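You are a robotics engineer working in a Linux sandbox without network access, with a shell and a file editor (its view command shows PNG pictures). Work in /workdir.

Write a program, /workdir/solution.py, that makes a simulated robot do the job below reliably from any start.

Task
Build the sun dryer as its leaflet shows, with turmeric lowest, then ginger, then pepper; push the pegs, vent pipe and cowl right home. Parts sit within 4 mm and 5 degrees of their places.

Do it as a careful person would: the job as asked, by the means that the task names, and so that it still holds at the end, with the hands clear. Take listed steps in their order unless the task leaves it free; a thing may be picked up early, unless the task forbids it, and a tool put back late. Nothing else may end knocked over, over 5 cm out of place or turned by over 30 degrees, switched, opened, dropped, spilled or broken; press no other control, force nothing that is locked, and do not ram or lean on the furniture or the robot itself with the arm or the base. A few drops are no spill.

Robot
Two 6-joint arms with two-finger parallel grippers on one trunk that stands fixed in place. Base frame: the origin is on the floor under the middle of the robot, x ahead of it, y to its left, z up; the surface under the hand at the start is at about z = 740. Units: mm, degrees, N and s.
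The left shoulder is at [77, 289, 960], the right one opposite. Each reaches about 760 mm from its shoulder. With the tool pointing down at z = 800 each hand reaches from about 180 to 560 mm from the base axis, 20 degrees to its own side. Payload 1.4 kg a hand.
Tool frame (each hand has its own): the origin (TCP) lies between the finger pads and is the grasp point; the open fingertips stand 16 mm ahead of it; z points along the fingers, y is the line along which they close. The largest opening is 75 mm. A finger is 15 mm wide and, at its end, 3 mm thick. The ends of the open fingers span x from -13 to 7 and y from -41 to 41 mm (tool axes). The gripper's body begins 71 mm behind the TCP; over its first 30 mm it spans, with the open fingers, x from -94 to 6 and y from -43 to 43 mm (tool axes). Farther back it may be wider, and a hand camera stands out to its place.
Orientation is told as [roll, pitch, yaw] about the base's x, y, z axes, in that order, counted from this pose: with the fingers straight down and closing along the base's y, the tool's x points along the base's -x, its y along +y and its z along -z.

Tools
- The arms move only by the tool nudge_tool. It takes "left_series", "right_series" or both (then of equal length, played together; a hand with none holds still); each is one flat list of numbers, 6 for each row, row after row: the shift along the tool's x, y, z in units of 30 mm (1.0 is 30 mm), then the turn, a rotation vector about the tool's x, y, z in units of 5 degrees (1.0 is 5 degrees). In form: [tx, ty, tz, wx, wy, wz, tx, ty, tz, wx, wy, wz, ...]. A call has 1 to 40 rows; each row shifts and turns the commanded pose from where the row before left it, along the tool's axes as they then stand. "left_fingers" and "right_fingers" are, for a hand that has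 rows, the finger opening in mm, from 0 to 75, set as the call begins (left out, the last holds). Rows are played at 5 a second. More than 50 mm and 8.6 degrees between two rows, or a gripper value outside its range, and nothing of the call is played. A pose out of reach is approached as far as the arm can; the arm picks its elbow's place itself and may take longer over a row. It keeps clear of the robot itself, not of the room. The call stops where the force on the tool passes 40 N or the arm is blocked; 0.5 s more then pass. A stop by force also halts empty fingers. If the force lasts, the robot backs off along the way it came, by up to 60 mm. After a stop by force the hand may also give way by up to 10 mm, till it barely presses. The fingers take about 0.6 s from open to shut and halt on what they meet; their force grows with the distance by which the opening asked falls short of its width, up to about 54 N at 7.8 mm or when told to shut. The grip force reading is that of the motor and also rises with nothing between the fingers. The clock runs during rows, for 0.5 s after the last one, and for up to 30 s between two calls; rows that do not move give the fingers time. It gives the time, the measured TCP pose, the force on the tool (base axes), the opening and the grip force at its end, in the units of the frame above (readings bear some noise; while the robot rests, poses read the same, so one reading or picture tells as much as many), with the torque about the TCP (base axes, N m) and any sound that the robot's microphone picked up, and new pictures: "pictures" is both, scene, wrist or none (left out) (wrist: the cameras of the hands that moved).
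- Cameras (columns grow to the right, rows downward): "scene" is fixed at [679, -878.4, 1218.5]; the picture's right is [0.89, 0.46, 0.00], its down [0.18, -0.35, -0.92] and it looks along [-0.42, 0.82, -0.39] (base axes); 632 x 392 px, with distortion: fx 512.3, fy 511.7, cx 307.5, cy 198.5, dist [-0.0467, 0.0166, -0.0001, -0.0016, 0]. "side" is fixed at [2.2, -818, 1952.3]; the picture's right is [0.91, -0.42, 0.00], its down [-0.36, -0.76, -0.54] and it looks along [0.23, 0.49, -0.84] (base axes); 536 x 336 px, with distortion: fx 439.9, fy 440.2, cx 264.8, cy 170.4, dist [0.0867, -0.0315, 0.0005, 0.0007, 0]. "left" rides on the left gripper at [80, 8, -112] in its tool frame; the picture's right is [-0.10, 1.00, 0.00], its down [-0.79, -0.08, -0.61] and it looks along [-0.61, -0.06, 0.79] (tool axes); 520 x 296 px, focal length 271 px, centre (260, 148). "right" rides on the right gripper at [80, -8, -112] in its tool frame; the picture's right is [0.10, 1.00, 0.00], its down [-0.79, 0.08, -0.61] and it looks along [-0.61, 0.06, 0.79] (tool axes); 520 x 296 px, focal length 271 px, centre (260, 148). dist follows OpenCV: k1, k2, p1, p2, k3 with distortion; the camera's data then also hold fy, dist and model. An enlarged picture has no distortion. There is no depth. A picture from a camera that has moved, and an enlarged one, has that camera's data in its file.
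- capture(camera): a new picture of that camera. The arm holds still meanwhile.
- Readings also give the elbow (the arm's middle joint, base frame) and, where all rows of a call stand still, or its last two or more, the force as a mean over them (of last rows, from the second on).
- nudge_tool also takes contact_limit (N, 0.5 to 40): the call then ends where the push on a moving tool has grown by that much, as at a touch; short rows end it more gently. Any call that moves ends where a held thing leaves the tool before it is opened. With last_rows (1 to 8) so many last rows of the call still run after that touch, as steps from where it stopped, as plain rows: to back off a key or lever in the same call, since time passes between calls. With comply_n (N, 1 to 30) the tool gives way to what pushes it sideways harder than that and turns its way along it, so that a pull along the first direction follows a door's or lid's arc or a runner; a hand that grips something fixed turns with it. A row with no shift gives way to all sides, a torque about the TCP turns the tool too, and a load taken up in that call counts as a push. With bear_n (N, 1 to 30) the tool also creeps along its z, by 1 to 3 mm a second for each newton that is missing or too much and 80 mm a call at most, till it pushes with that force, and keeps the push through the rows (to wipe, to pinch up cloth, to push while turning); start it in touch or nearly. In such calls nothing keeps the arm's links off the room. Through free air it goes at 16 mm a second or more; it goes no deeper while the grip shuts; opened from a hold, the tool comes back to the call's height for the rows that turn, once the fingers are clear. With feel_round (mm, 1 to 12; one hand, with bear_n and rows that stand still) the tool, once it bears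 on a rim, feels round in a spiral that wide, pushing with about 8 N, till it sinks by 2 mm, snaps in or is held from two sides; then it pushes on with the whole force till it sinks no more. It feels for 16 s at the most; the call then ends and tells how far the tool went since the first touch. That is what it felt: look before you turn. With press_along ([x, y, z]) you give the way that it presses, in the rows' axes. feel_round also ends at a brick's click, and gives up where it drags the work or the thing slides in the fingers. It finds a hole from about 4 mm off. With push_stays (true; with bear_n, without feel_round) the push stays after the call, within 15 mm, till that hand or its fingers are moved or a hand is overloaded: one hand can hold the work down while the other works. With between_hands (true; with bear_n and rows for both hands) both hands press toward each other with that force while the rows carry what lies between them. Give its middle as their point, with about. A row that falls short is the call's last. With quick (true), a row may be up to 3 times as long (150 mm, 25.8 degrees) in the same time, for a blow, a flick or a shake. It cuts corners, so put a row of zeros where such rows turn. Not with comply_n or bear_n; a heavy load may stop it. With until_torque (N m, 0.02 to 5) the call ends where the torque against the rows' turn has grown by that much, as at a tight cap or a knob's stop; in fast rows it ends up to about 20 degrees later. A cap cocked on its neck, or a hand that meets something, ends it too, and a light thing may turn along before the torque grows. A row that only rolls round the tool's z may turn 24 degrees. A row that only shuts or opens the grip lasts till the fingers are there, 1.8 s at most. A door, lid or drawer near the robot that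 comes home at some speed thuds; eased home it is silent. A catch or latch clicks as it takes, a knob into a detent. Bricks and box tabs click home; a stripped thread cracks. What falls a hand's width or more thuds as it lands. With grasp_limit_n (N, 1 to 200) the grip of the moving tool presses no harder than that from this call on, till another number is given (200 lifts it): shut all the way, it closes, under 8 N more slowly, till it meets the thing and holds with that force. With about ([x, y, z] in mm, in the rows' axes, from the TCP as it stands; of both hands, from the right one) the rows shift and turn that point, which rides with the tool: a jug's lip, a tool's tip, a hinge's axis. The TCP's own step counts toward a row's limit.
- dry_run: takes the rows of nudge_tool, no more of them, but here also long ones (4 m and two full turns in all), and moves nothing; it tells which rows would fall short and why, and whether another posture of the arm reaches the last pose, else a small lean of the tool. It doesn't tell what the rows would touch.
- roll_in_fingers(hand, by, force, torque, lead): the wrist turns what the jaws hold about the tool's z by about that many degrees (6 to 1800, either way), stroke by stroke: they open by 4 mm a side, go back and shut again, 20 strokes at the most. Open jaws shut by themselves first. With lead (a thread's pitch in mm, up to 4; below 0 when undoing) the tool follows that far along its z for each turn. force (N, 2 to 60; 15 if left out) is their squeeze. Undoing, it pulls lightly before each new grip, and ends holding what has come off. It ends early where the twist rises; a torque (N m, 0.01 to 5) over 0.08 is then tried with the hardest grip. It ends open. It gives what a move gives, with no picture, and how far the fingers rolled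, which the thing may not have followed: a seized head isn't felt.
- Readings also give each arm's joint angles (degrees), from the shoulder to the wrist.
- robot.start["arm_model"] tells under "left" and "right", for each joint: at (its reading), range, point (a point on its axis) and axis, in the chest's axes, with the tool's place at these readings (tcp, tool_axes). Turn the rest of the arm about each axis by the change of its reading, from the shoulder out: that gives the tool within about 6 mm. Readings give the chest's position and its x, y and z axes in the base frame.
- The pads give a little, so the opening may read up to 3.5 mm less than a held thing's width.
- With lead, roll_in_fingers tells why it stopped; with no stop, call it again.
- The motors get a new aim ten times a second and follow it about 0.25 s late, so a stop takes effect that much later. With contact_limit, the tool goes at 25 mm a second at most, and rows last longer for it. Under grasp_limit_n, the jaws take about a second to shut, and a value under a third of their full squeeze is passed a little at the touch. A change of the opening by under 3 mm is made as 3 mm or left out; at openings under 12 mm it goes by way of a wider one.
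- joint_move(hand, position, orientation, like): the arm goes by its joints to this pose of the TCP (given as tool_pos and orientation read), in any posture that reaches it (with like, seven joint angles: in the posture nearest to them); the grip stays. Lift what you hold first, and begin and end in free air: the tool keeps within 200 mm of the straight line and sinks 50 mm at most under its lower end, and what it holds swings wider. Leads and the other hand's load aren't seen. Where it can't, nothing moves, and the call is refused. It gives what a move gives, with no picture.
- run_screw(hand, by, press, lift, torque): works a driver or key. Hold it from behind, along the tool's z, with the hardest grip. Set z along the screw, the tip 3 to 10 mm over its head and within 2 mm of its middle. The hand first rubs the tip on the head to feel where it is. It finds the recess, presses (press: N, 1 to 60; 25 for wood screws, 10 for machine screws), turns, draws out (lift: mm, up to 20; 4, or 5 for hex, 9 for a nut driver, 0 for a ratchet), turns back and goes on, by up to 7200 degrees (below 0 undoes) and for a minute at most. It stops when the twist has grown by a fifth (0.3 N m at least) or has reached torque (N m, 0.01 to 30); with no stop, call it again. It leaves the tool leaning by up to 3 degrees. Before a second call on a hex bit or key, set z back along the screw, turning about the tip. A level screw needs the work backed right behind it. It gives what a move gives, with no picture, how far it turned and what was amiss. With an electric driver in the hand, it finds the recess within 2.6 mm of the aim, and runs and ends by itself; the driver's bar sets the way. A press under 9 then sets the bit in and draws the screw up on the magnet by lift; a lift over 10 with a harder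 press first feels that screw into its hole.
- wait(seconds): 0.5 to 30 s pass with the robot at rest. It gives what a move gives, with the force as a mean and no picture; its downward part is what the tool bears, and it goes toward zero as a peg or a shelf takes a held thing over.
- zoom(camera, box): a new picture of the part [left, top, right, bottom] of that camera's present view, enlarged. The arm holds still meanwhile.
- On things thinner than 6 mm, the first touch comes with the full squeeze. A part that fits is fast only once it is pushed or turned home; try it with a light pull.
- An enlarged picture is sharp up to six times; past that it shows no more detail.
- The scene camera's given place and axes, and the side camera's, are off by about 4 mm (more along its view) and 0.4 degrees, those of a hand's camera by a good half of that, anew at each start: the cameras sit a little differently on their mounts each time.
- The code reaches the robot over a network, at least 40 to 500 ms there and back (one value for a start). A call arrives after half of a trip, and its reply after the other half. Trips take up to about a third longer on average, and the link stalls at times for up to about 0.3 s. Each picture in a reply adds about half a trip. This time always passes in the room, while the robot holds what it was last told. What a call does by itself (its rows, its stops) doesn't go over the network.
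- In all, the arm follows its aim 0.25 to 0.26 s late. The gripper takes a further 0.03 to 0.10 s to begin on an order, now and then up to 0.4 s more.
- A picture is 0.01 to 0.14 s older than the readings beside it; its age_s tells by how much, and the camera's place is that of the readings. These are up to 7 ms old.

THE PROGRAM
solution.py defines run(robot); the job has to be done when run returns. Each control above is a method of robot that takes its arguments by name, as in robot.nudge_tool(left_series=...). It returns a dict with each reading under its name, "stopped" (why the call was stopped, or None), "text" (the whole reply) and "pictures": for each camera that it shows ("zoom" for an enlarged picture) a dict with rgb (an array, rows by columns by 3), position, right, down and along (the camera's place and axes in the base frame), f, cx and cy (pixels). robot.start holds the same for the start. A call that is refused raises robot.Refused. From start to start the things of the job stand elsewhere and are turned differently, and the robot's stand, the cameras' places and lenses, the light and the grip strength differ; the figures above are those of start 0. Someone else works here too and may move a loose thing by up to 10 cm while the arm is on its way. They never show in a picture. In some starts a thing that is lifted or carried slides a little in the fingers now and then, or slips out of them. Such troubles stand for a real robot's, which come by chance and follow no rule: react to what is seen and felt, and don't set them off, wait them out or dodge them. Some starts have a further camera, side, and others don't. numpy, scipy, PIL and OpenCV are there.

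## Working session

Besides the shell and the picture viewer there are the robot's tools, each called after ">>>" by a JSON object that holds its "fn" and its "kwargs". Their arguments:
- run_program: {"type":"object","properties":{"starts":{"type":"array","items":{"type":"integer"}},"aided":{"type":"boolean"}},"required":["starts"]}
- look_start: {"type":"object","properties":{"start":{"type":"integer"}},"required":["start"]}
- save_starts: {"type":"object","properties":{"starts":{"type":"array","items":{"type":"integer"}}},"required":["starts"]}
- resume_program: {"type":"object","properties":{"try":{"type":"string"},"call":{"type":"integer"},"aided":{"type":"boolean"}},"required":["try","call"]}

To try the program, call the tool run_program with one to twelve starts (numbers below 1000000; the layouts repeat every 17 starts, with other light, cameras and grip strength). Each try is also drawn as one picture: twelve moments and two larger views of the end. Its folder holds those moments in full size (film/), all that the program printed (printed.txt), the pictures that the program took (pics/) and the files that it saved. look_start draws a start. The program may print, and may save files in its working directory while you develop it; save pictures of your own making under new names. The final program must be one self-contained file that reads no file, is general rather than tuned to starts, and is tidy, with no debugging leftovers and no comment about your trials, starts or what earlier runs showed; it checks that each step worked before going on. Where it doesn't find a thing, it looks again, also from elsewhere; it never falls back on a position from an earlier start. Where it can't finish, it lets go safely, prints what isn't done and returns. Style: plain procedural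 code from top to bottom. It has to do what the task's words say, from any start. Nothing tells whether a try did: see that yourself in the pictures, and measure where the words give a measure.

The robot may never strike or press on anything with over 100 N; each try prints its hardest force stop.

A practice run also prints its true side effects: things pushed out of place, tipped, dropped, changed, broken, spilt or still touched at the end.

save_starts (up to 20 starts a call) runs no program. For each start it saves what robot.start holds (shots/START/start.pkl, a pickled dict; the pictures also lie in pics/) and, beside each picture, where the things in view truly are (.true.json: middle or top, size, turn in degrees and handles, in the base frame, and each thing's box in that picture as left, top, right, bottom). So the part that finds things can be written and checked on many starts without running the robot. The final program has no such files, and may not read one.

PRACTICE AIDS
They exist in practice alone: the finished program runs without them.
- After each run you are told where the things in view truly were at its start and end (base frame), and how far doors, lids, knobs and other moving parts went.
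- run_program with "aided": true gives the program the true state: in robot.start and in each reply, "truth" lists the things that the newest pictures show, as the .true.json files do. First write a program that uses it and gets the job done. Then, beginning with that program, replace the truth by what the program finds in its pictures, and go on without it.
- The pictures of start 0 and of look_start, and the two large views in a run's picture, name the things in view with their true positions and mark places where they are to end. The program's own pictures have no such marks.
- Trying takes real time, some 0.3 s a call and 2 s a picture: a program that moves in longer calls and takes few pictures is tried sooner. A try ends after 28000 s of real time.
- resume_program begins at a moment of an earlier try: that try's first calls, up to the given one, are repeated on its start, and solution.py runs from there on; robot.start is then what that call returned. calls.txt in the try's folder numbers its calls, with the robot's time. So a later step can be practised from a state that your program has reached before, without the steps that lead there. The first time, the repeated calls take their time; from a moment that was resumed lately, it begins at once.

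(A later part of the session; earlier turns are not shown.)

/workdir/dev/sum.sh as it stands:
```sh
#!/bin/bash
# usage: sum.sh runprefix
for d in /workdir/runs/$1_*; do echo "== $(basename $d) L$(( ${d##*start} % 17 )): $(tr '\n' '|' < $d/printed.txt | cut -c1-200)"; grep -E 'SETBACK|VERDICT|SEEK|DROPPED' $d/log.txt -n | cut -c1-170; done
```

>>> {"fn": "run_program", "kwargs": {"starts": [245,247,239,240,241,271], "aided": true}}

```text
start 245: the program crashed; ended at 290 s after 114 calls; force stops 0; side effects: sd side is still touched; picture: runs/045_start245/film.png
truly, at the start (base frame, mm): slate dryer base middle [474.0, -126.0, 760.0], turned 167.0 degrees; dryer side middle [511.0, -311.0, 832.0], turned -72.0 degrees; dryer side middle [526.0, -359.0, 832.0], turned 108.0 degrees; black back panel middle [545.0, -421.0, 814.0], turned 18.0 degrees; turmeric tray middle [284.0, 105.0, 749.0], turned -85.0 degrees; ginger tray middle [419.0, 106.0, 749.0], turned -81.0 degrees; pepper tray middle [397.0, 346.0, 749.0], turned 38.0 degrees; framed front pane middle [560.0, -469.0, 814.0], turned 18.0 degrees; glazed dryer roof middle [293.0, -420.0, 754.0], turned -94.0 degrees; roof peg middle [294.0, -54.0, 747.0], turned -147.0 degrees; roof peg middle [234.0, -209.0, 747.0], turned -96.0 degrees; black vent pipe middle [567.0, 45.0, 754.0], turned 13.0 degrees; vent cowl middle [538.0, 123.0, 754.0], turned -55.0 degrees; red handwheel middle [310.0, 475.0, 748.0], turned -90.0 degrees; wing nut middle [315.0, 565.0, 749.0], turned -120.0 degrees; press beam middle [400.0, 545.0, 750.0], turned -90.0 degrees
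truly, at the end (base frame, mm): slate dryer base middle [474.0, -126.0, 760.0], turned 167.0 degrees; dryer side middle [287.0, -178.0, 865.0], turned -162.0 degrees; dryer side middle [526.0, -359.0, 832.0], turned 108.0 degrees; black back panel middle [545.0, -421.0, 814.0], turned 18.0 degrees; turmeric tray middle [284.0, 105.0, 749.0], turned -85.0 degrees; ginger tray middle [419.0, 106.0, 749.0], turned -81.0 degrees; pepper tray middle [397.0, 346.0, 749.0], turned 38.0 degrees; framed front pane middle [560.0, -469.0, 814.0], turned 18.0 degrees; glazed dryer roof middle [293.0, -420.0, 754.0], turned -94.0 degrees; roof peg middle [294.0, -54.0, 747.0], turned -147.0 degrees; roof peg middle [234.0, -209.0, 747.0], turned -96.0 degrees; black vent pipe middle [567.0, 45.0, 754.0], turned 13.0 degrees; vent cowl middle [538.0, 123.0, 754.0], turned -55.0 degrees; panel holder middle [535.0, -387.0, 756.0], turned -72.0 degrees; red handwheel middle [310.0, 475.0, 748.0], turned -90.0 degrees; press spindle middle [495.0, 495.0, 785.0], turned -90.0 degrees
Traceback (most recent call last):
  File "solution.py", line 2359, in run
    stint()
    ~~~~~^^
  File "solution.py", line 2343, in build
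    advance(name)
    ~~~~~~~^^^^^^
  File "solution.py", line 2326, in advance
    move(name, choose_plan(name))
    ~~~~^^^^^^^^^^^^^^^^^^^^^^^^^
  File "solution.py", line 2291, in move
    put_in(plan['hand'], name, plan['target'])
    ~~~~~~^^^^^^^^^^^^^^^^^^^^^^^^^^^^^^^^^^^^
  File "solution.py", line 2034, in put_in
    check_bench(hand, name)
    ~~~~~~~~~~~^^^^^^^^^^^^
  File "solution.py", line 1877, in check_bench
    check_place(name, look_at([hand, 'scene'], outline(name), []))
    ~~~~~~~~~~~^^^^^^^^^^^^^^^^^^^^^^^^^^^^^^^^^^^^^^^^^^^^^^^^^^^
  File "solution.py", line 1835, in check_place
    log('  place', name, np.round(matches, 2), misfit(name, before))  # DEV
                                               ~~~~~~^^^^^^^^^^^^^^
  File "solution.py", line 1796, in misfit
    offsets = inv(T @ ALIKE[KIND[name]]) @ pose(name)
                      ~~~~~^^^^^^^^^^^^
KeyError: 'base'

start 247: the program crashed; ended at 150 s after 76 calls; force stops 0; side effects: none; picture: runs/045_start247/film.png
truly, at the start (base frame, mm): slate dryer base middle [396.0, -150.0, 760.0], turned -87.0 degrees; dryer side middle [479.0, -348.0, 832.0], turned -92.0 degrees; dryer side middle [478.0, -398.0, 832.0], turned 88.0 degrees; black back panel middle [476.0, -463.0, 814.0], turned -2.0 degrees; turmeric tray middle [236.0, 67.0, 749.0], turned -98.0 degrees; ginger tray middle [375.0, 67.0, 749.0], turned -81.0 degrees; pepper tray middle [475.0, 318.0, 749.0], turned -84.0 degrees; framed front pane middle [474.0, -513.0, 814.0], turned -2.0 degrees; glazed dryer roof middle [293.0, -449.0, 754.0], turned 87.0 degrees; roof peg middle [267.0, -105.0, 747.0], turned -77.0 degrees; roof peg middle [262.0, -203.0, 747.0], turned 15.0 degrees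; black vent pipe middle [515.0, 35.0, 754.0], turned 88.0 degrees; vent cowl middle [410.0, 193.0, 754.0], turned -112.0 degrees; panel holder middle [477.0, -428.0, 756.0], turned -92.0 degrees
truly, at the end (base frame, mm): slate dryer base middle [396.0, -150.0, 760.0], turned -87.0 degrees; dryer side middle [400.0, -225.0, 840.0], turned 93.0 degrees; dryer side middle [478.0, -398.0, 832.0], turned 88.0 degrees; black back panel middle [476.0, -463.0, 814.0], turned -2.0 degrees; turmeric tray middle [236.0, 67.0, 749.0], turned -98.0 degrees; ginger tray middle [375.0, 67.0, 749.0], turned -81.0 degrees; pepper tray middle [475.0, 318.0, 749.0], turned -84.0 degrees; framed front pane middle [474.0, -513.0, 814.0], turned -2.0 degrees; glazed dryer roof middle [293.0, -449.0, 754.0], turned 87.0 degrees; roof peg middle [267.0, -105.0, 747.0], turned -77.0 degrees; roof peg middle [262.0, -203.0, 747.0], turned 15.0 degrees; black vent pipe middle [515.0, 35.0, 754.0], turned 88.0 degrees; vent cowl middle [410.0, 193.0, 754.0], turned -112.0 degrees; panel holder middle [477.0, -428.0, 756.0], turned -92.0 degrees; press spindle middle [445.0, 495.0, 785.0], turned -90.0 degrees; brass column middle [445.0, 555.0, 792.0], turned -90.0 degrees
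Traceback (most recent call last):
  File "solution.py", line 2359, in run
    stint()
    ~~~~~^^
  File "solution.py", line 2343, in build
    advance(name)
    ~~~~~~~^^^^^^
  File "solution.py", line 2326, in advance
    move(name, choose_plan(name))
    ~~~~^^^^^^^^^^^^^^^^^^^^^^^^^
  File "solution.py", line 2290, in move
    take(name, plan)
    ~~~~^^^^^^^^^^^^
  File "solution.py", line 1891, in take
    check_bench(hand, name)
    ~~~~~~~~~~~^^^^^^^^^^^^
  File "solution.py", line 1877, in check_bench
    check_place(name, look_at([hand, 'scene'], outline(name), []))
    ~~~~~~~~~~~^^^^^^^^^^^^^^^^^^^^^^^^^^^^^^^^^^^^^^^^^^^^^^^^^^^
  File "solution.py", line 1835, in check_place
    log('  place', name, np.round(matches, 2), misfit(name, before))  # DEV
                                               ~~~~~~^^^^^^^^^^^^^^
  File "solution.py", line 1796, in misfit
    offsets = inv(T @ ALIKE[KIND[name]]) @ pose(name)
                      ~~~~~^^^^^^^^^^^^
KeyError: 'base'

start 239: the program ran to its end; ended at 1100 s after 724 calls; force stops 0; side effects: none; picture: runs/045_start239/film.png
truly, at the start (base frame, mm): slate dryer base middle [485.0, -80.0, 760.0], turned 69.0 degrees; dryer side middle [609.0, -291.0, 832.0], turned -112.0 degrees; dryer side middle [590.0, -338.0, 832.0], turned 68.0 degrees; black back panel middle [566.0, -398.0, 814.0], turned -22.0 degrees; turmeric tray middle [337.0, 176.0, 749.0], turned 162.0 degrees; ginger tray middle [501.0, 157.0, 749.0], turned -86.0 degrees; pepper tray middle [385.0, 371.0, 749.0], turned 82.0 degrees; framed front pane middle [547.0, -444.0, 814.0], turned -22.0 degrees; glazed dryer roof middle [356.0, -403.0, 754.0], turned -97.0 degrees; roof peg middle [291.0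, 32.0, 747.0], turned 11.0 degrees; roof peg middle [318.0, -119.0, 747.0], turned -176.0 degrees; black vent pipe middle [617.0, 193.0, 754.0], turned -61.0 degrees; vent cowl middle [601.0, 283.0, 754.0], turned -101.0 degrees; panel holder middle [579.0, -365.0, 756.0], turned -112.0 degrees; red handwheel middle [360.0, 525.0, 748.0], turned -90.0 degrees
truly, at the end (base frame, mm): slate dryer base middle [485.0, -80.0, 760.0], turned 70.0 degrees; dryer side middle [512.0, -10.0, 840.0], turned -111.0 degrees; dryer side middle [459.0, -151.0, 840.0], turned 70.0 degrees; black back panel middle [540.0, -101.0, 822.0], turned 70.0 degrees; turmeric tray middle [486.0, -80.0, 799.0], turned 69.0 degrees; ginger tray middle [485.0, -80.0, 831.0], turned -111.0 degrees; pepper tray middle [485.0, -80.0, 863.0], turned -111.0 degrees; framed front pane middle [431.0, -60.0, 822.0], turned 70.0 degrees; glazed dryer roof middle [486.0, -81.0, 899.0], turned 70.0 degrees; roof peg middle [456.0, -159.0, 904.0], turned 69.0 degrees; roof peg middle [515.0, -2.0, 904.0], turned -111.0 degrees; black vent pipe middle [486.0, -81.0, 926.0], turned 130.0 degrees; vent cowl middle [486.0, -81.0, 958.0], turned -137.0 degrees; red handwheel middle [360.0, 525.0, 748.0], turned -90.0 degrees; wing nut middle [365.0, 615.0, 749.0], turned -120.0 degrees; press spindle middle [545.0, 545.0, 785.0], turned -90.0 degrees
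The dryer is built.
setbacks 1 cpu 58

start 240: the program ran to its end; ended at 1243 s after 711 calls; force stops 0; side effects: none; picture: runs/045_start240/film.png
truly, at the start (base frame, mm): slate dryer base middle [447.0, 26.0, 760.0], turned -93.0 degrees; dryer side middle [508.0, -221.0, 832.0], turned -97.0 degrees; dryer side middle [502.0, -270.0, 832.0], turned 83.0 degrees; black back panel middle [494.0, -335.0, 814.0], turned -7.0 degrees; turmeric tray middle [254.0, 191.0, 749.0], turned -92.0 degrees; ginger tray middle [404.0, 273.0, 749.0], turned -66.0 degrees; pepper tray middle [488.0, 483.0, 749.0], turned 107.0 degrees; framed front pane middle [487.0, -385.0, 814.0], turned -7.0 degrees; glazed dryer roof middle [302.0, -246.0, 754.0], turned -87.0 degrees; roof peg middle [309.0, 57.0, 747.0], turned -73.0 degrees; roof peg middle [313.0, -101.0, 747.0], turned 173.0 degrees; black vent pipe middle [541.0, 249.0, 754.0], turned 5.0 degrees; vent cowl middle [571.0, 352.0, 754.0], turned -89.0 degrees; panel holder middle [498.0, -300.0, 756.0], turned -97.0 degrees
truly, at the end (base frame, mm): slate dryer base middle [447.0, 26.0, 760.0], turned -93.0 degrees; dryer side middle [451.0, 101.0, 840.0], turned -93.0 degrees; dryer side middle [444.0, -49.0, 840.0], turned 88.0 degrees; black back panel middle [505.0, 23.0, 822.0], turned 87.0 degrees; turmeric tray middle [448.0, 27.0, 799.0], turned 87.0 degrees; ginger tray middle [448.0, 27.0, 831.0], turned -92.0 degrees; pepper tray middle [448.0, 26.0, 863.0], turned -92.0 degrees; framed front pane middle [390.0, 28.0, 822.0], turned 87.0 degrees; glazed dryer roof middle [449.0, 26.0, 899.0], turned -93.0 degrees; roof peg middle [451.0, 110.0, 904.0], turned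 -92.0 degrees; roof peg middle [444.0, -57.0, 904.0], turned 87.0 degrees; black vent pipe middle [449.0, 26.0, 926.0], turned -152.0 degrees; vent cowl middle [449.0, 26.0, 958.0], turned -136.0 degrees; red handwheel middle [310.0, 625.0, 748.0], turned -90.0 degrees; press spindle middle [495.0, 645.0, 785.0], turned -90.0 degrees; press beam middle [400.0, 695.0, 750.0], turned -90.0 degrees
The dryer is built.
setbacks 1 cpu 59

start 241: the program ran to its end; ended at 1423 s after 797 calls; force stops 0; side effects: none; picture: runs/045_start241/film.png
truly, at the start (base frame, mm): slate dryer base middle [453.0, -126.0, 760.0], turned 0.0 degrees; dryer side middle [553.0, -325.0, 832.0], turned -92.0 degrees; dryer side middle [551.0, -375.0, 832.0], turned 88.0 degrees; black back panel middle [549.0, -440.0, 814.0], turned -2.0 degrees; turmeric tray middle [259.0, 39.0, 749.0], turned -89.0 degrees; ginger tray middle [429.0, 110.0, 749.0], turned -89.0 degrees; pepper tray middle [384.0, 272.0, 749.0], turned 12.0 degrees; framed front pane middle [547.0, -490.0, 814.0], turned -2.0 degrees; glazed dryer roof middle [320.0, -436.0, 754.0], turned -95.0 degrees; roof peg middle [278.0, -70.0, 747.0], turned -161.0 degrees; roof peg middle [304.0, -257.0, 747.0], turned 142.0 degrees; black vent pipe middle [528.0, 105.0, 754.0], turned 70.0 degrees; vent cowl middle [589.0, 261.0, 754.0], turned -1.0 degrees; panel holder middle [550.0, -405.0, 756.0], turned -92.0 degrees
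truly, at the end (base frame, mm): slate dryer base middle [453.0, -126.0, 760.0], turned 0.0 degrees; dryer side middle [528.0, -126.0, 840.0], turned -180.0 degrees; dryer side middle [378.0, -126.0, 840.0], turned 0.0 degrees; black back panel middle [454.0, -184.0, 822.0], turned 0.0 degrees; turmeric tray middle [454.0, -126.0, 799.0], turned 0.0 degrees; ginger tray middle [452.0, -126.0, 831.0], turned 180.0 degrees; pepper tray middle [452.0, -126.0, 863.0], turned 0.0 degrees; framed front pane middle [453.0, -68.0, 822.0], turned 0.0 degrees; glazed dryer roof middle [453.0, -126.0, 899.0], turned 0.0 degrees; roof peg middle [369.0, -126.0, 904.0], turned 0.0 degrees; roof peg middle [537.0, -126.0, 904.0], turned -180.0 degrees; black vent pipe middle [528.0, 105.0, 754.0], turned 70.0 degrees; vent cowl middle [589.0, 261.0, 754.0], turned -1.0 degrees; red handwheel middle [310.0, 475.0, 748.0], turned -90.0 degrees; wing nut middle [315.0, 565.0, 749.0], turned -120.0 degrees; press spindle middle [495.0, 495.0, 785.0], turned -90.0 degrees
Stopped: the peg 1 did not come to sit in its place
Not done: peg 1, pipe, cowl
setbacks 1 cpu 61

start 271: the program ran to its end; ended at 1243 s after 876 calls; force stops 0; side effects: none; picture: runs/045_start271/film.png
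truly, at the start (base frame, mm): slate dryer base middle [398.0, -25.0, 760.0], turned -86.0 degrees; dryer side middle [613.0, -235.0, 832.0], turned -121.0 degrees; dryer side middle [587.0, -277.0, 832.0], turned 59.0 degrees; black back panel middle [553.0, -333.0, 814.0], turned -31.0 degrees; turmeric tray middle [257.0, 357.0, 749.0], turned 179.0 degrees; ginger tray middle [279.0, 203.0, 749.0], turned -110.0 degrees; pepper tray middle [484.0, 405.0, 749.0], turned 175.0 degrees; framed front pane middle [527.0, -376.0, 814.0], turned -31.0 degrees; glazed dryer roof middle [309.0, -331.0, 754.0], turned 87.0 degrees; roof peg middle [220.0, -18.0, 747.0], turned -6.0 degrees; roof peg middle [167.0, -204.0, 747.0], turned 87.0 degrees; black vent pipe middle [534.0, 81.0, 754.0], turned 60.0 degrees; vent cowl middle [508.0, 258.0, 754.0], turned -141.0 degrees; panel holder middle [571.0, -303.0, 756.0], turned -121.0 degrees; sun dryer leaflet middle [690.0, 101.0, 873.0], turned -91.0 degrees
truly, at the end (base frame, mm): slate dryer base middle [398.0, -25.0, 760.0], turned -86.0 degrees; dryer side middle [403.0, -100.0, 840.0], turned 94.0 degrees; dryer side middle [393.0, 50.0, 840.0], turned -87.0 degrees; black back panel middle [456.0, -22.0, 822.0], turned 94.0 degrees; turmeric tray middle [398.0, -26.0, 799.0], turned 94.0 degrees; ginger tray middle [398.0, -25.0, 831.0], turned 94.0 degrees; pepper tray middle [399.0, -26.0, 863.0], turned 93.0 degrees; framed front pane middle [341.0, -29.0, 822.0], turned 94.0 degrees; glazed dryer roof middle [398.0, -26.0, 899.0], turned 94.0 degrees; roof peg middle [392.0, 57.0, 904.0], turned -86.0 degrees; roof peg middle [404.0, -109.0, 904.0], turned 94.0 degrees; black vent pipe middle [398.0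, -26.0, 926.0], turned -116.0 degrees; vent cowl middle [398.0, -26.0, 958.0], turned -152.0 degrees; press spindle middle [445.0, 595.0, 785.0], turned -90.0 degrees; red handwheel middle [260.0, 575.0, 748.0], turned -90.0 degrees; brass column middle [445.0, 655.0, 792.0], turned -90.0 degrees
The dryer is built.
setbacks 1 cpu 72
```

```bash
cd /workdir; dev/sum.sh 045 | cut -c1-170; grep -h -A1 ODD runs/045*/log.txt | grep ODD; grep -E 'pinch|inspected|truth peg|home\? peg' runs/045_start241/log.txt | tail -42 | cut -c1-150
```

```text
== 045_start239 L1: The dryer is built.|setbacks 1 cpu 58|
1150:SETBACK ginger the ginger was not where it had been seen
1283:  SEEK ginger [([564.0, 120.0, 749.0], -81.0, 0, [740.0, 758.0])]
2875:VERDICT side 1:0.4 side 2:1.7 back:1.2 turmeric:1.2 ginger:0.3 pepper:0.4 pane:1.1 roof:2.0 peg 1:2.7 peg 2:1.3 pipe:2.1 cowl:2.2
== 045_start240 L2: The dryer is built.|setbacks 1 cpu 59|
1195:SETBACK pepper the arm was stopped on its way
1335:  SEEK pepper [([442.0, 387.0, 749.0], 92.0, 0, [740.0, 758.0])]
2816:VERDICT side 1:0.8 side 2:0.3 back:0.7 turmeric:1.3 ginger:1.3 pepper:1.0 pane:1.1 roof:1.9 peg 1:1.6 peg 2:1.1 pipe:1.9 cowl:2.0
== 045_start241 L3: Stopped: the peg 1 did not come to sit in its place|Not done: peg 1, pipe, cowl|setbacks 1 cpu 61|
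1336:SETBACK pepper the pepper was not where it had been seen
1475:  SEEK pepper [([467.0, 284.0, 749.0], 12.0, 0, [740.0, 758.0])]
3012:VERDICT side 1:0.5 side 2:0.7 back:1.1 turmeric:1.2 ginger:0.7 pepper:0.6 pane:0.5 roof:0.7 peg 1:1.3 peg 2:2.3 pipe:298.0 cowl:458.6
== 045_start245 L7: Traceback (most recent call last):|  File "<frozen runpy>", line 203, in _run_module_as_main|  File "<frozen runpy>", line 88, in _run_code|  File "/o
599:DROPPED belief
== 045_start247 L9: Traceback (most recent call last):|  File "<frozen runpy>", line 203, in _run_module_as_main|  File "<frozen runpy>", line 88, in _run_code|  File "/o
364:DROPPED belief
== 045_start271 L16: The dryer is built.|setbacks 1 cpu 72|
1800:SETBACK pepper the pepper slipped out of the fingers
1926:  SEEK pepper [([484.0, 400.0, 749.0], 175.0, 0, [740.0, 758.0])]
3349:VERDICT side 1:0.2 side 2:0.5 back:0.7 turmeric:0.8 ginger:0.3 pepper:1.3 pane:1.0 roof:0.6 peg 1:0.5 peg 2:1.6 pipe:0.5 cowl:0.5
  ODD base [0.13 0.24]
  ODD base [0.16]
    truth peg 2 in base [ 92.11   0.63 163.94] est [ 92.7    0.5  164.51] yaw -179.00 est -179.40 tilt 0 [897.0, 911.0] [47.0, 14.0, 14.0]
  pinch left 9.60 8.21 72 [ -1.95 -18.91  11.43 -80.23  80.66  56.3 ]
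== checkpoint pinch peg 2 call 619 cpu 52 wall 1142
  pinched 32.70 [0.91 0.63] [-2.68  0.46  0.07 -0.41  0.18  1.55]
    truth peg 2 in base [ 84.13   0.77 163.93] est [ 85.89  -0.24 164.74] yaw -179.00 est -178.50 tilt 0 [897.0, 911.0] [47.0, 14.0, 14.0]
  pinch right 2.68 7.83 80 [  -1.5    13.67   17.68  104.29 -103.55   40.73]
== checkpoint pinch peg 2 call 638 cpu 53 wall 1188
  pinched 33.10 [0.91 0.92] [-0.02  0.29 -0.17  1.26  0.41 -0.01]
    truth peg 2 in base [ 83.15  -0.28 163.92] est [ 83.4   -0.16 164.45] yaw -180.00 est 179.90 tilt 0 [897.0, 911.0] [47.0, 14.0, 14.0]
  home? peg 2 1.19 1.33
  inspected peg 1 [0.8  0.88] 3.52
    truth peg 1 in base [-83.83  -0.44 164.09] est [-83.17  -0.38 164.43] yaw 0.00 est 0.10 tilt 0 [897.0, 911.0] [47.0, 14.0, 14.0]
  inspected peg 2 [0.92 0.88] -0.12
    truth peg 2 in base [ 83.17  -0.18 163.91] est [ 83.22  -0.17 164.5 ] yaw -180.00 est -179.90 tilt 0 [897.0, 911.0] [47.0, 14.0, 14.0]
  pinch right 3.50 5.82 828 [  -2.39  -14.11   17.35 -109.35  108.61   23.05]
== checkpoint pinch peg 1 call 663 cpu 55 wall 1258
  pinched 33.10 [0.88 0.86] [-3.72 -0.71 -0.23  0.88 -0.07  0.17]
    truth peg 1 in base [-83.72  -0.12 164.14] est [-83.23   0.17 164.5 ] yaw 0.00 est 0.20 tilt 0 [897.0, 911.0] [47.0, 14.0, 14.0]
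  pinch left 3.72 6.17 776 [ -2.85  14.18  17.26 102.56 112.79 -24.43]
== checkpoint pinch peg 1 call 685 cpu 56 wall 1324
  pinched 33.40 [0.85 0.9 ] [-3.01 -0.18 -0.17  0.56  0.02  0.08]
    truth peg 1 in base [-82.65  -0.07 164.18] est [-82.43   0.73 164.58] yaw 0.00 est 0.10 tilt 0 [897.0, 911.0] [47.0, 14.0, 14.0]
  pinch right 3.01 6.08 806 [  -2.4   -12.17   18.26 -110.89  108.44   21.63]
== checkpoint pinch peg 1 call 705 cpu 57 wall 1388
  pinched 33.10 [0.87 0.85] [-3.95 -0.69 -0.14  0.76  0.03 -0.2 ]
    truth peg 1 in base [-83.57   0.2  164.22] est [-83.24   0.32 164.63] yaw 0.00 est -0.10 tilt 0 [897.0, 911.0] [47.0, 14.0, 14.0]
  pinch left 3.95 6.14 795 [ -2.7   15.93  15.42  91.    95.27 -42.32]
== checkpoint pinch peg 1 call 725 cpu 58 wall 1457
  pinched 33.40 [0.76 0.88] [-2.76  0.03 -0.1  -0.65 -0.05  0.39]
    truth peg 1 in base [-82.51   0.26 164.25] est [-82.63   0.83 164.79] yaw 0.00 est 0.50 tilt 0 [897.0, 911.0] [47.0, 14.0, 14.0]
  pinch right 2.76 5.87 828 [  -2.87  -15.65   16.39 -104.2   107.47   25.51]
== checkpoint pinch peg 1 call 743 cpu 59 wall 1527
  pinched 33.10 [0.85 0.87] [-2.43 -0.42 -0.25  0.9   0.12  0.03]
    truth peg 1 in base [-82.45   0.42 164.27] est [-82.25   0.42 164.65] yaw 0.00 est 0.20 tilt 0 [897.0, 911.0] [47.0, 14.0, 14.0]
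  pinch left 2.43 5.84 795 [ -2.5   17.24  14.15  94.17 100.47 -39.46]
== checkpoint pinch peg 1 call 762 cpu 60 wall 1594
  pinched 33.10 [0.78 0.91] [-2.56 -0.24 -0.06 -0.47  0.08  0.13]
    truth peg 1 in base [-82.42   0.43 164.29] est [-82.34   0.63 164.85] yaw 0.00 est 0.30 tilt 0 [897.0, 911.0] [47.0, 14.0, 14.0]
  pinch right 2.56 5.87 822 [  -2.26  -11.5    18.83 -109.28  113.96   20.94]
== checkpoint pinch peg 1 call 784 cpu 60 wall 1665
  pinched 33.10 [0.88 0.88] [-2.8  -0.57 -0.18  0.64  0.12 -0.32]
    truth peg 1 in base [-83.38   0.58 164.32] est [-82.51   0.31 164.75] yaw 0.00 est -0.10 tilt 0 [897.0, 911.0] [47.0, 14.0, 14.0]
```

```bash
cd /workdir; ls; wc -l src/*
```

```text
build.py
dev
lay.py
mont.py
pics
runs
shots
solution.py
src
start0
   164 src/10_frames.py
   166 src/20_models.py
   169 src/30_filter.py
   241 src/40_vision.py
    83 src/45_looking.py
   274 src/50_finding.py
   242 src/60_plan.py
   241 src/65_sites.py
   129 src/70_motion.py
   405 src/80_skills.py
   230 src/90_job.py
  2344 total
```

```bash
cd /workdir; cat src/80_skills*
```

```text
# ---------------------------------------------------------------- handling

# What takes a part, where that isn't both sides, and how high above their own origins such parts take it.
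ANCHORS = {'side': (), 'pipe': ('roof',), 'cowl': ('pipe',)}
MOUTH_HEIGHTS = {'side': 125, 'roof': 28, 'pipe': 54}
LET_GO_ABOVE = {'peg': 0.5, 'tray': 0.8}  # mm; other parts are pressed lightly onto their seats
FIRM = 200  # lifts the limit on the grip's force
PINCHED_SPAN = 36  # the widest that the fingers stand about a tenon and the head of a peg that is home


def path_to(hand, goal, gap):
    name, upright = W['held'][hand], None
    balls = gripper_balls(max(gap, W['state'][hand]['gap']))
    if name:
        T = relative(name, hand)[0]
        balls = np.vstack([balls, load_balls(name, T)])
        upright = T[:3, 2] if KIND[name] == 'tray' else None
    return find_path(hand, true_joints(hand), goal, balls, obstacles(hand, [name]), upright)


def go(hand, goal, gap=None):
    """Takes an arm to true joint angles by a clear way. The fingers go to gap as it sets off if they have room, else at the end."""
    path = path_to(hand, goal, gap or 0)
    if path is None:
        raise Setback('no clear way was found')
    sweep = np.vstack([gripper_balls(width) for width in np.linspace(W['state'][hand]['gap'], gap or 0, 5)])
    roomy = clearance(hand, true_joints(hand)[None], sweep, obstacles(hand), -20)[0] > 6
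    travel(hand, path, gap if roomy else None)
    if gap is not None and not roomy:
        set_fingers(hand, gap)


def go_near(hand, poses, gap=None):
    """Goes to the first of some tool poses that is within reach and has room, or else to the roomiest."""
    name, q = W['held'][hand], joints_for(hand, poses)
    balls = gripper_balls(gap or W['state'][hand]['gap'])
    if name:
        balls = np.vstack([balls, load_balls(name, relative(name, hand)[0])])
    go(hand, q[np.minimum(clearance(hand, q, balls, obstacles(hand, [name])), 10).argmax()], gap)


def park(hand):
    if np.abs(true_joints(hand) - PARK).max() > 10:
        go(hand, PARK)


def park_both():
    for hand in HANDS:
        park(hand)


def go_to_view(hand, points, leave_out, distances):
    """Takes a hand to where its camera sees many of the points. Tells whether it found such a place."""
    view = find_view(hand, points, leave_out, distances)
    path = None if view is None else path_to(hand, view, 12)
    if path:
        travel(hand, path, 12)
    return bool(path)


def pass_through(hand, offsets, **options):
    """Moves the tool, without turning it, through offsets from where it is."""
    start = pose(hand)
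    return all(glide(hand, shift(*offset) @ start, **options) for offset in offsets)


def misfit(name, T):
    """How far a thing is from a pose, in mm and degrees, going by the nearest of its like poses."""
    offsets = inv(T @ ALIKE[KIND[name]]) @ pose(name)
    middle, turns = model_of(name)['middle'], to_twist(offsets)[:, 3:] * (1, 1, model_of(name)['turns'] > 0)
    nearest = apart(np.eye(4), offsets)[1].argmin()
    return np.linalg.norm(apply(offsets[nearest], middle) - middle), np.degrees(np.linalg.norm(turns[nearest]))


def site_pose(name, site):
    """Where a thing has to go at a site; in the dryer, that goes by where the parts that take it really are."""
    if site['frame'] != 'base':
        return (pose(site['frame']) if site['frame'] else np.eye(4)) @ site['seat']
    anchors, base = ANCHORS.get(KIND[name], SIDES), pose('base')
    if name in PEGS:
        anchors = [min(SIDES, key=lambda side: apart(W['seated'][side], site['seat'])[0])]
    if not anchors:
        return base @ site['seat']
    real = np.array([apply(relative(other, 'base')[0], (0, 0, MOUTH_HEIGHTS[KIND[other]]))[0] for other in anchors])
    ideal = np.array([apply(W['seated'][other], (0, 0, MOUTH_HEIGHTS[KIND[other]]))[0] for other in anchors])
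    skew = np.degrees((real[0, 1] - real[-1, 1]) / (ideal[0, 0] - ideal[-1, 0])) if len(anchors) == 2 else 0.0
    return base @ shift(*(real - ideal).mean(0)) @ turn('z', skew) @ site['seat']


def in_tool_spread(name, T, mm, degrees):
    """Covariance, in a held thing's axes, from standard deviations in the tool's; T is its pose in the tool."""
    A = adjoint(inv(T))
    return without_spin(name, A @ spread(mm, degrees) @ A.T)


def lose(name):
    """Notes that a thing is no longer where it was known, and keeps the arms off that part of the bench."""
    (x0, y0, _), (x1, y1, top) = outline(name).min(0), outline(name).max(0)
    W['unseen'].append((x0 - 100, x1 + 100, y0 - 100, y1 + 100, 0, min(top, TABLE + 195), 0))
    W['things'] = [other for other in W['things'] if other != name]


def check_place(name, pictures):
    """Makes sure that a thing still stands where it was seen."""
    before = pose(name)
    spreads = [level_spread(name, before, 0.3, 0.3), level_spread(name, before, 10, 7)]
    matches = study_together(pictures, name, spreads)
    log('  place', name, np.round(matches, 2), misfit(name, before))  # DEV
    if max(matches, default=1) > GOOD_MATCH and misfit(name, before)[0] < 8:
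        return
    if max(matches, default=1) < GOOD_MATCH:
        for T in lookalikes(name, before)[::-1] if W['nodes'][name]['parent'] is None else ():
            put(name, None, T, level_spread(name, T, 4, 4))
            if max(study_together(pictures, name, spreads[:1]), default=0) > GOOD_MATCH:
                break
        else:
            lose(name)
    raise Setback(f'the {name} was not where it had been seen')


def check_grip(hand, pictures):
    """Measures how the held thing sits in the fingers; it can slide and turn between their pads."""
    name = W['held'][hand]
    T = relative(name, hand)[0]
    spreads = [in_tool_spread(name, T, (1.2, 0.15, 1.2), (0.5, 2, 0.5)), in_tool_spread(name, T, (8, 0.3, 8), (1.5, 12, 1.5))]
    matches = study_together(pictures, name, spreads)
    log('  grip', name, np.round(matches, 2), 'slid', tw(relative(name, hand)[0] @ inv(W['nodes'][name]['pose'])))  # DEV
    if W['state'][hand]['gap'] < 1.5:
        raise Setback(f'the {name} slipped out of the fingers')
    return max(matches, default=0) > GOOD_MATCH


def look_at(cameras, points, names):
    """Enlarged pictures of some points, with the named things fitted to them."""
    pictures = [picture for picture in (snapshot(camera, points) for camera in cameras) if picture]
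    for picture in pictures:
        study(picture, names)
    return pictures


def check_bench(hand, leave_out):
    """Makes sure, as far as the scene camera and a hand's camera show them, that the other things have not been moved."""
    matches = {name: [] for name in W['things'] if name != leave_out}
    for picture in (snapshot('scene'), snapshot(hand)):
        for name in matches:
            matches[name] += [fit['match'] for fit in study(picture, [name]) if fit['worth'] > 25]
    for name in matches:
        if name not in ('shelf', 'leaflet') and W['nodes'][name]['parent'] is None and max(matches[name], default=1) < FAIR_MATCH:
            log('  ODD', name, np.round(matches[name], 2))  # DEV
            check_place(name, look_at([hand, 'scene'], outline(name), []))


def dryer(leave_out=None):
    return ['base'] + [name for name in W['seated'] if name != leave_out]


def take(name, plan):
    """Looks at a thing from close by, grips it, lifts it and checks the grip."""
    hand, approach, hover = plan['hand'], plan['approach'], shift(*plan['hover'])
    opening = plan['openings'] + plan['slant'] / 2
    park(OTHER[hand])
    go_near(hand, np.array([shift(z=up) @ pose(name) @ approach @ shift(z=-back)
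                            for back, up in ((65, 0), (45, 25), (25, 45), (0, 60), (45, 0), (0, 42))]), opening)
    check_bench(hand, name)
    check_place(name, look_at([hand, 'scene'], outline(name), []))
    log_truth(name)  # DEV
    go(hand, joints_for(hand, hover @ pose(name) @ approach))
    settle(hand, hover @ pose(name) @ approach, 1.2)
    check_place(name, look_at([hand], outline(name), []))
    goal = pose(name) @ approach
    settle(hand, hover @ goal, 1.2)
    if not glide(hand, goal, 5, contact_limit=14) and not glide(hand, goal, 4, contact_limit=10):
        raise Setback('the fingers met something')
    settle(hand, goal, 1.2, (0, 0, 0), 3)
    log('  before grip', tw(inv(pose(hand)) @ goal))  # DEV
    set_fingers(hand, 0, grasp_limit_n=FIRM)
    if not -4.4 < W['state'][hand]['gap'] - plan['widths'] < 2 + plan['slant'] / 2:
        set_fingers(hand, opening)
        raise Setback(f'the fingers missed the {name}')
    in_hand = from_twist(to_twist(relative(name, hand)[0] @ approach) * (1, 0, 1, 0, 1, 0)) @ inv(plan['poses'])
    put(name, hand, in_hand, in_tool_spread(name, in_hand, (0.8, 0.3, 0.8), 0.8))
    W['held'][hand] = name
    W['seated'].pop(name, None)
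    W['pushed'].discard(name)
    pass_through(hand, plan['lift'], pace=6)
    check_grip(hand, look_at([hand, 'scene'], outline(name), []))
    mm, degrees = apart(inv(in_hand), inv(relative(name, hand)[0]))
    if mm > 7 or degrees > 12:
        raise Setback(f'the {name} slid in the fingers')


def like_pose(hand, name, site):
    """The like pose in which the held thing goes to a site most easily with the grip as it is, or None."""
    grasp = dict(poses=inv(relative(name, hand)[0])[None], widths=np.array([W['grip']['widths']]),
                 openings=np.array([W['grip']['openings']]))
    costs = rate_grasps(hand, name, dict(site, pose=site_pose(name, site)), grasp, obstacles(hand, [name], False), -1.5)[:, 0]
    return ALIKE[KIND[name]][costs.argmin()] if np.isfinite(costs.min()) else None


def look_at_work(hand, name, site, helper=False):
    """Measures a held part together with what is to take it; the other hand's camera can add a view."""
    points = np.vstack([outline(name), apply(site_pose(name, site) @ inv(pose(name)), outline(name))])
    fixed = {'base': dryer(), 'holder': ['holder'], None: []}[site['frame']]
    helper = helper and go_to_view(OTHER[hand], points, [name], (200, 380))
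    pictures = look_at(['scene', hand] + [OTHER[hand]] * helper, points, [])
    if fixed:
        matches = study_together(pictures, fixed[0], [level_spread(fixed[0], pose(fixed[0]), mm, mm / 2) for mm in (0.2, 6)])
        for other in fixed[1:]:
            loosen(other, without_spin(other, spread(0.15, 0.15)))
        matches += [fit['match'] for picture in pictures for fit in study(picture, fixed[1:])]
        if max(matches, default=1) < FAIR_MATCH:
            lose(fixed[0])
            raise Setback(f'the {fixed[0]} was not where it had been seen')
    seen = check_grip(hand, pictures)
    log('  doubt', doubt(name, 'base'), 'helper', helper)  # DEV
    park(OTHER[hand])
    return seen


def tool_goal(hand, site, offset):
    """The tool's pose that holds its part at an offset from a site."""
    name = W['held'][hand]
    return shift(*offset) @ site_pose(name, site) @ site['like'] @ inv(relative(name, hand)[0])


def slide(hand, T, way):
    """Takes the tool by feel through offsets from a pose. Tells whether it got to the last without being held up."""
    for last, offset in zip(way, way[1:]):
        goal, direction = shift(*offset) @ T, (offset - last) / np.linalg.norm(offset - last)
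        for _ in range(2):
            glide(hand, goal, 4, contact_limit=16)
            lag = (goal - pose(hand))[:3, 3] @ direction
            log('  at', offset, 'lag', lag, tw(inv(goal) @ pose(hand)))  # DEV
            if lag < 2.6:
                break
        else:
            return False
    return True


def draw_out(hand, T, site):
    """Takes a part back out the way it came; T is the tool's pose at the way's end. Tells whether it came free."""
    relax(hand)
    here = (pose(hand) - T)[:3, 3]
    return slide(hand, T, [here] + [offset for offset in site['loaded'][::-1] if np.linalg.norm(offset) > np.linalg.norm(here) + 4])


def comes_to_rest(hand, name, site):
    """Brings a part that has passed its way in to rest. Tells whether it is then seen to be in its place."""
    if KIND[name] not in LET_GO_ABOVE:
        glide(hand, tool_goal(hand, site, (0, 0, -1.5)), 2, contact_limit=12)
    look_at_work(hand, name, site)
    if name in TRAYS:
        settle(hand, tool_goal(hand, site, (0, 0, LET_GO_ABOVE['tray'])), 0.9)
    mm, degrees = misfit(name, site_pose(name, site))
    log('  held misfit', mm, degrees)  # DEV
    if name in PEGS:
        return mm < 6 and degrees < 25
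    return mm < (3.2 if site['frame'] else 6) and degrees < 6


def let_go(hand, name, site):
    """Takes the push off a thing that stands, opens the fingers, backs away and sees where it has come to rest."""
    relax(hand)
    T = pose(name)
    set_fingers(hand, W['grip']['openings'])
    W['held'][hand] = None
    if site['frame']:
        put(name, site['frame'], inv(pose(site['frame'])) @ T, without_spin(name, spread(0.8, 0.8)))
    else:
        T = shift(*T[:2, 3], site['seat'][2, 3]) @ inv(shift(*site['seat'][:3, 3])) @ site['seat'] @ site['like']
        put(name, None, T, level_spread(name, T, 2.5, 2.5))
    if 'home' in site:
        W['seated'][name] = site['home']
    pass_through(hand, site['empty'])
    wide = without_spin(name, spread(5, 5)) if site['frame'] else level_spread(name, T, 10, 10)
    matches = study_together(look_at([hand, 'scene'], outline(name), dryer(name)), name, [wide * 0])
    if min(matches, default=0) < GOOD_MATCH:
        go_to_view(hand, outline(name), [name], (200, 380))
        matches = study_together(look_at([hand, 'scene'], outline(name), dryer(name)), name, [wide * 0, wide])
    log('  result', name, np.round(matches, 2), misfit(name, site_pose(name, site)))  # DEV
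    log_truth(name)  # DEV
    if max(matches, default=1) < FAIR_MATCH:
        raise Setback(f'the {name} did not stay where it was put')


def choose_like(hand, name, site):
    site['like'] = like_pose(hand, name, site)
    if site['like'] is None:
        raise Setback(f'with this grip, the place for the {name} is out of reach')


def put_in(hand, name, site):
    """Carries the held thing to a site and puts it in; where it is held up, it is drawn back and measured anew."""
    look, mouth, *inside = site['loaded']
    steps = int(np.linalg.norm(inside[0] - mouth) / 4.5) + 2 if inside else 1
    way = np.vstack([np.linspace(mouth, (inside + [mouth])[0], steps)] + inside[1:] + [(0, 0, LET_GO_ABOVE.get(KIND[name], 0))])
    inward = (way[1] - way[0]) / np.linalg.norm(way[1] - way[0])
    choose_like(hand, name, site)
    go_near(hand, np.array([tool_goal(hand, site, look + (0, 0, rise)) for rise in (25, 12, 0)]))
    look_at_work(hand, name, site)
    for tried in range(4):
        choose_like(hand, name, site)
        go(hand, joints_for(hand, tool_goal(hand, site, look)))
        settle(hand, tool_goal(hand, site, look), 1.2)
        if site['frame'] != 'base':
            check_bench(hand, name)
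        seen = look_at_work(hand, name, site, tried > 0)
        if site['frame'] and not tried and (not seen or doubt(name, site['frame']) > 0.8):
            look_at_work(hand, name, site, True)
        log_truth(name)  # DEV
        checkpoint('hover ' + name)  # DEV
        end = tool_goal(hand, site, np.cross(inward, RNG.normal(0, 0.5 * max(tried - 1, 0), 3)))
        settle(hand, shift(*look) @ end, 1.5)
        settle(hand, shift(*mouth) @ end, 0.7, inward)
        snaps = W['snaps']
        try:
            rests = slide(hand, end, way) and comes_to_rest(hand, name, site)
        except Setback:
            draw_out(hand, end, site)
            raise
        if rests and name in ('pipe', 'cowl') and 'home' in site:
            push_home(hand, name, snaps)
        if rests or not draw_out(hand, end, site):
            return let_go(hand, name, site)
    raise Setback(f'the {name} would not go in')


def push_home(hand, name, snaps):
    """Presses the held pipe or cowl down until it snaps in; snaps is the count from before it was set on."""
    for _ in range(2):
        if W['snaps'] == snaps:
            relax(hand)
            press_down(hand, pose(name)[:3, 3])
    if W['snaps'] > snaps:
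        W['pushed'].add(name)


def shortfall(name):
    """How far a peg stands out of its tenon beyond its head's length."""
    return -(inv(site_pose(name, seat_site(name, W['seated'][name]))) @ pose(name))[0, 3]


def pinch_home(name):
    """Squeezes a peg that has been started home between two fingers, so that the push doesn't shift the dryer."""
    site, (poses, costs), choices = seat_site(name, W['seated'][name]), pinch_poses(20000), []
    short = shortfall(name)
    behind, opening = shift(-max(short - 13, 0)), min(48 + 2 * max(short, 0), 75)
    for hand in HANDS:
        boxes, rooms, gaps = obstacles(hand, [name], False), [], []
        for offset, gap in ((shift(z=30) @ behind, opening), (behind, opening), (np.eye(4), 46)):
            q = joints_for(hand, site_pose(name, site) @ offset @ poses)
            rooms.append(joint_room(hand, q))
            gaps.append(clearance(hand, q, gripper_balls(gap), boxes))
        room, gap = np.min(rooms, 0), np.min(gaps, 0)
        choices += [dict(hand=hand, poses=poses[k], costs=costs[k] + 15 / room[k] + 2 / gap[k])
                    for k in np.flatnonzero((room > 1.5) & (gap > 0.5))]
    plan = cheapest(choices)
    hand = plan['hand']
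    log('  pinch', hand, short, plan['costs'], len(choices), tw(plan['poses']))  # DEV

    def goal(offset):
        return site_pose(name, site) @ offset @ plan['poses']

    park(OTHER[hand])
    go(hand, joints_for(hand, goal(shift(z=30) @ behind)), opening)
    settle(hand, goal(shift(z=18) @ behind), 1.5)
    look_at([hand, 'scene'], np.vstack([outline(name), apply(site_pose(name, site), box(-30, 40, -35, 35, -20, 20))]), dryer())
    settle(hand, goal(shift(z=18) @ behind), 1.0)
    if not glide(hand, goal(behind), 4, contact_limit=14) and not glide(hand, goal(behind), 3, contact_limit=10):
        raise Setback('the fingers met something')
    settle(hand, goal(np.eye(4)), 0.8, (0, 0, 0), 4)
    checkpoint('pinch ' + name)  # DEV
    for force in (FIRM, FIRM):
        set_fingers(hand, 0, grasp_limit_n=force)
    span = W['state'][hand]['gap']
    for force in (15, 4):  # let go at once, a peg springs back
        set_fingers(hand, 0, grasp_limit_n=force)
    for force in (4, FIRM):
        set_fingers(hand, 52, grasp_limit_n=force)
    pass_through(hand, RISE)
    put(name, 'base', inv(pose('base')) @ site_pose(name, site), spread((1.5, 0.4, 0.4), 1.5))
    pictures = look_at([hand, 'scene'], outline(name), dryer(name))
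    matches = study_together(pictures, name, [np.zeros((6, 6)), np.diag([short ** 2, 0, 0, 0, 0, 0])])
    log('  pinched', span, np.round(matches, 2), tw(inv(site_pose(name, site)) @ pose(name)))  # DEV
    log_truth(name)  # DEV
    if max(matches, default=1) < FAIR_MATCH:
        raise Setback(f'the {name} is not in its hole')
    if span < PINCHED_SPAN and shortfall(name) < 2:
        W['pushed'].add(name)


def inspect_peg(name):
    """Looks at a peg anew from close by. One that stands out again is no longer done."""
    points = apply(pose(name), box(-40, 40, -25, 25, -10, 20))
    hand = HANDS[int(points[:, 1].mean() < 0)]
    park(OTHER[hand])
    cameras = [hand] * go_to_view(hand, np.vstack([outline(name), points]), [name], (170, 280)) + ['scene']
    pictures = look_at(cameras, points, dryer(name))
    matches = study_together(pictures, name, [spread((1, 0.2, 0.2), 0.5), spread((8, 0.5, 0.5), 1)])
    log('  inspected', name, np.round(matches, 2), shortfall(name))  # DEV
    log_truth(name)  # DEV
    if max(matches, default=1) < FAIR_MATCH or shortfall(name) > 2.5:
        W['pushed'].discard(name)
        W['done'].discard(name)
```

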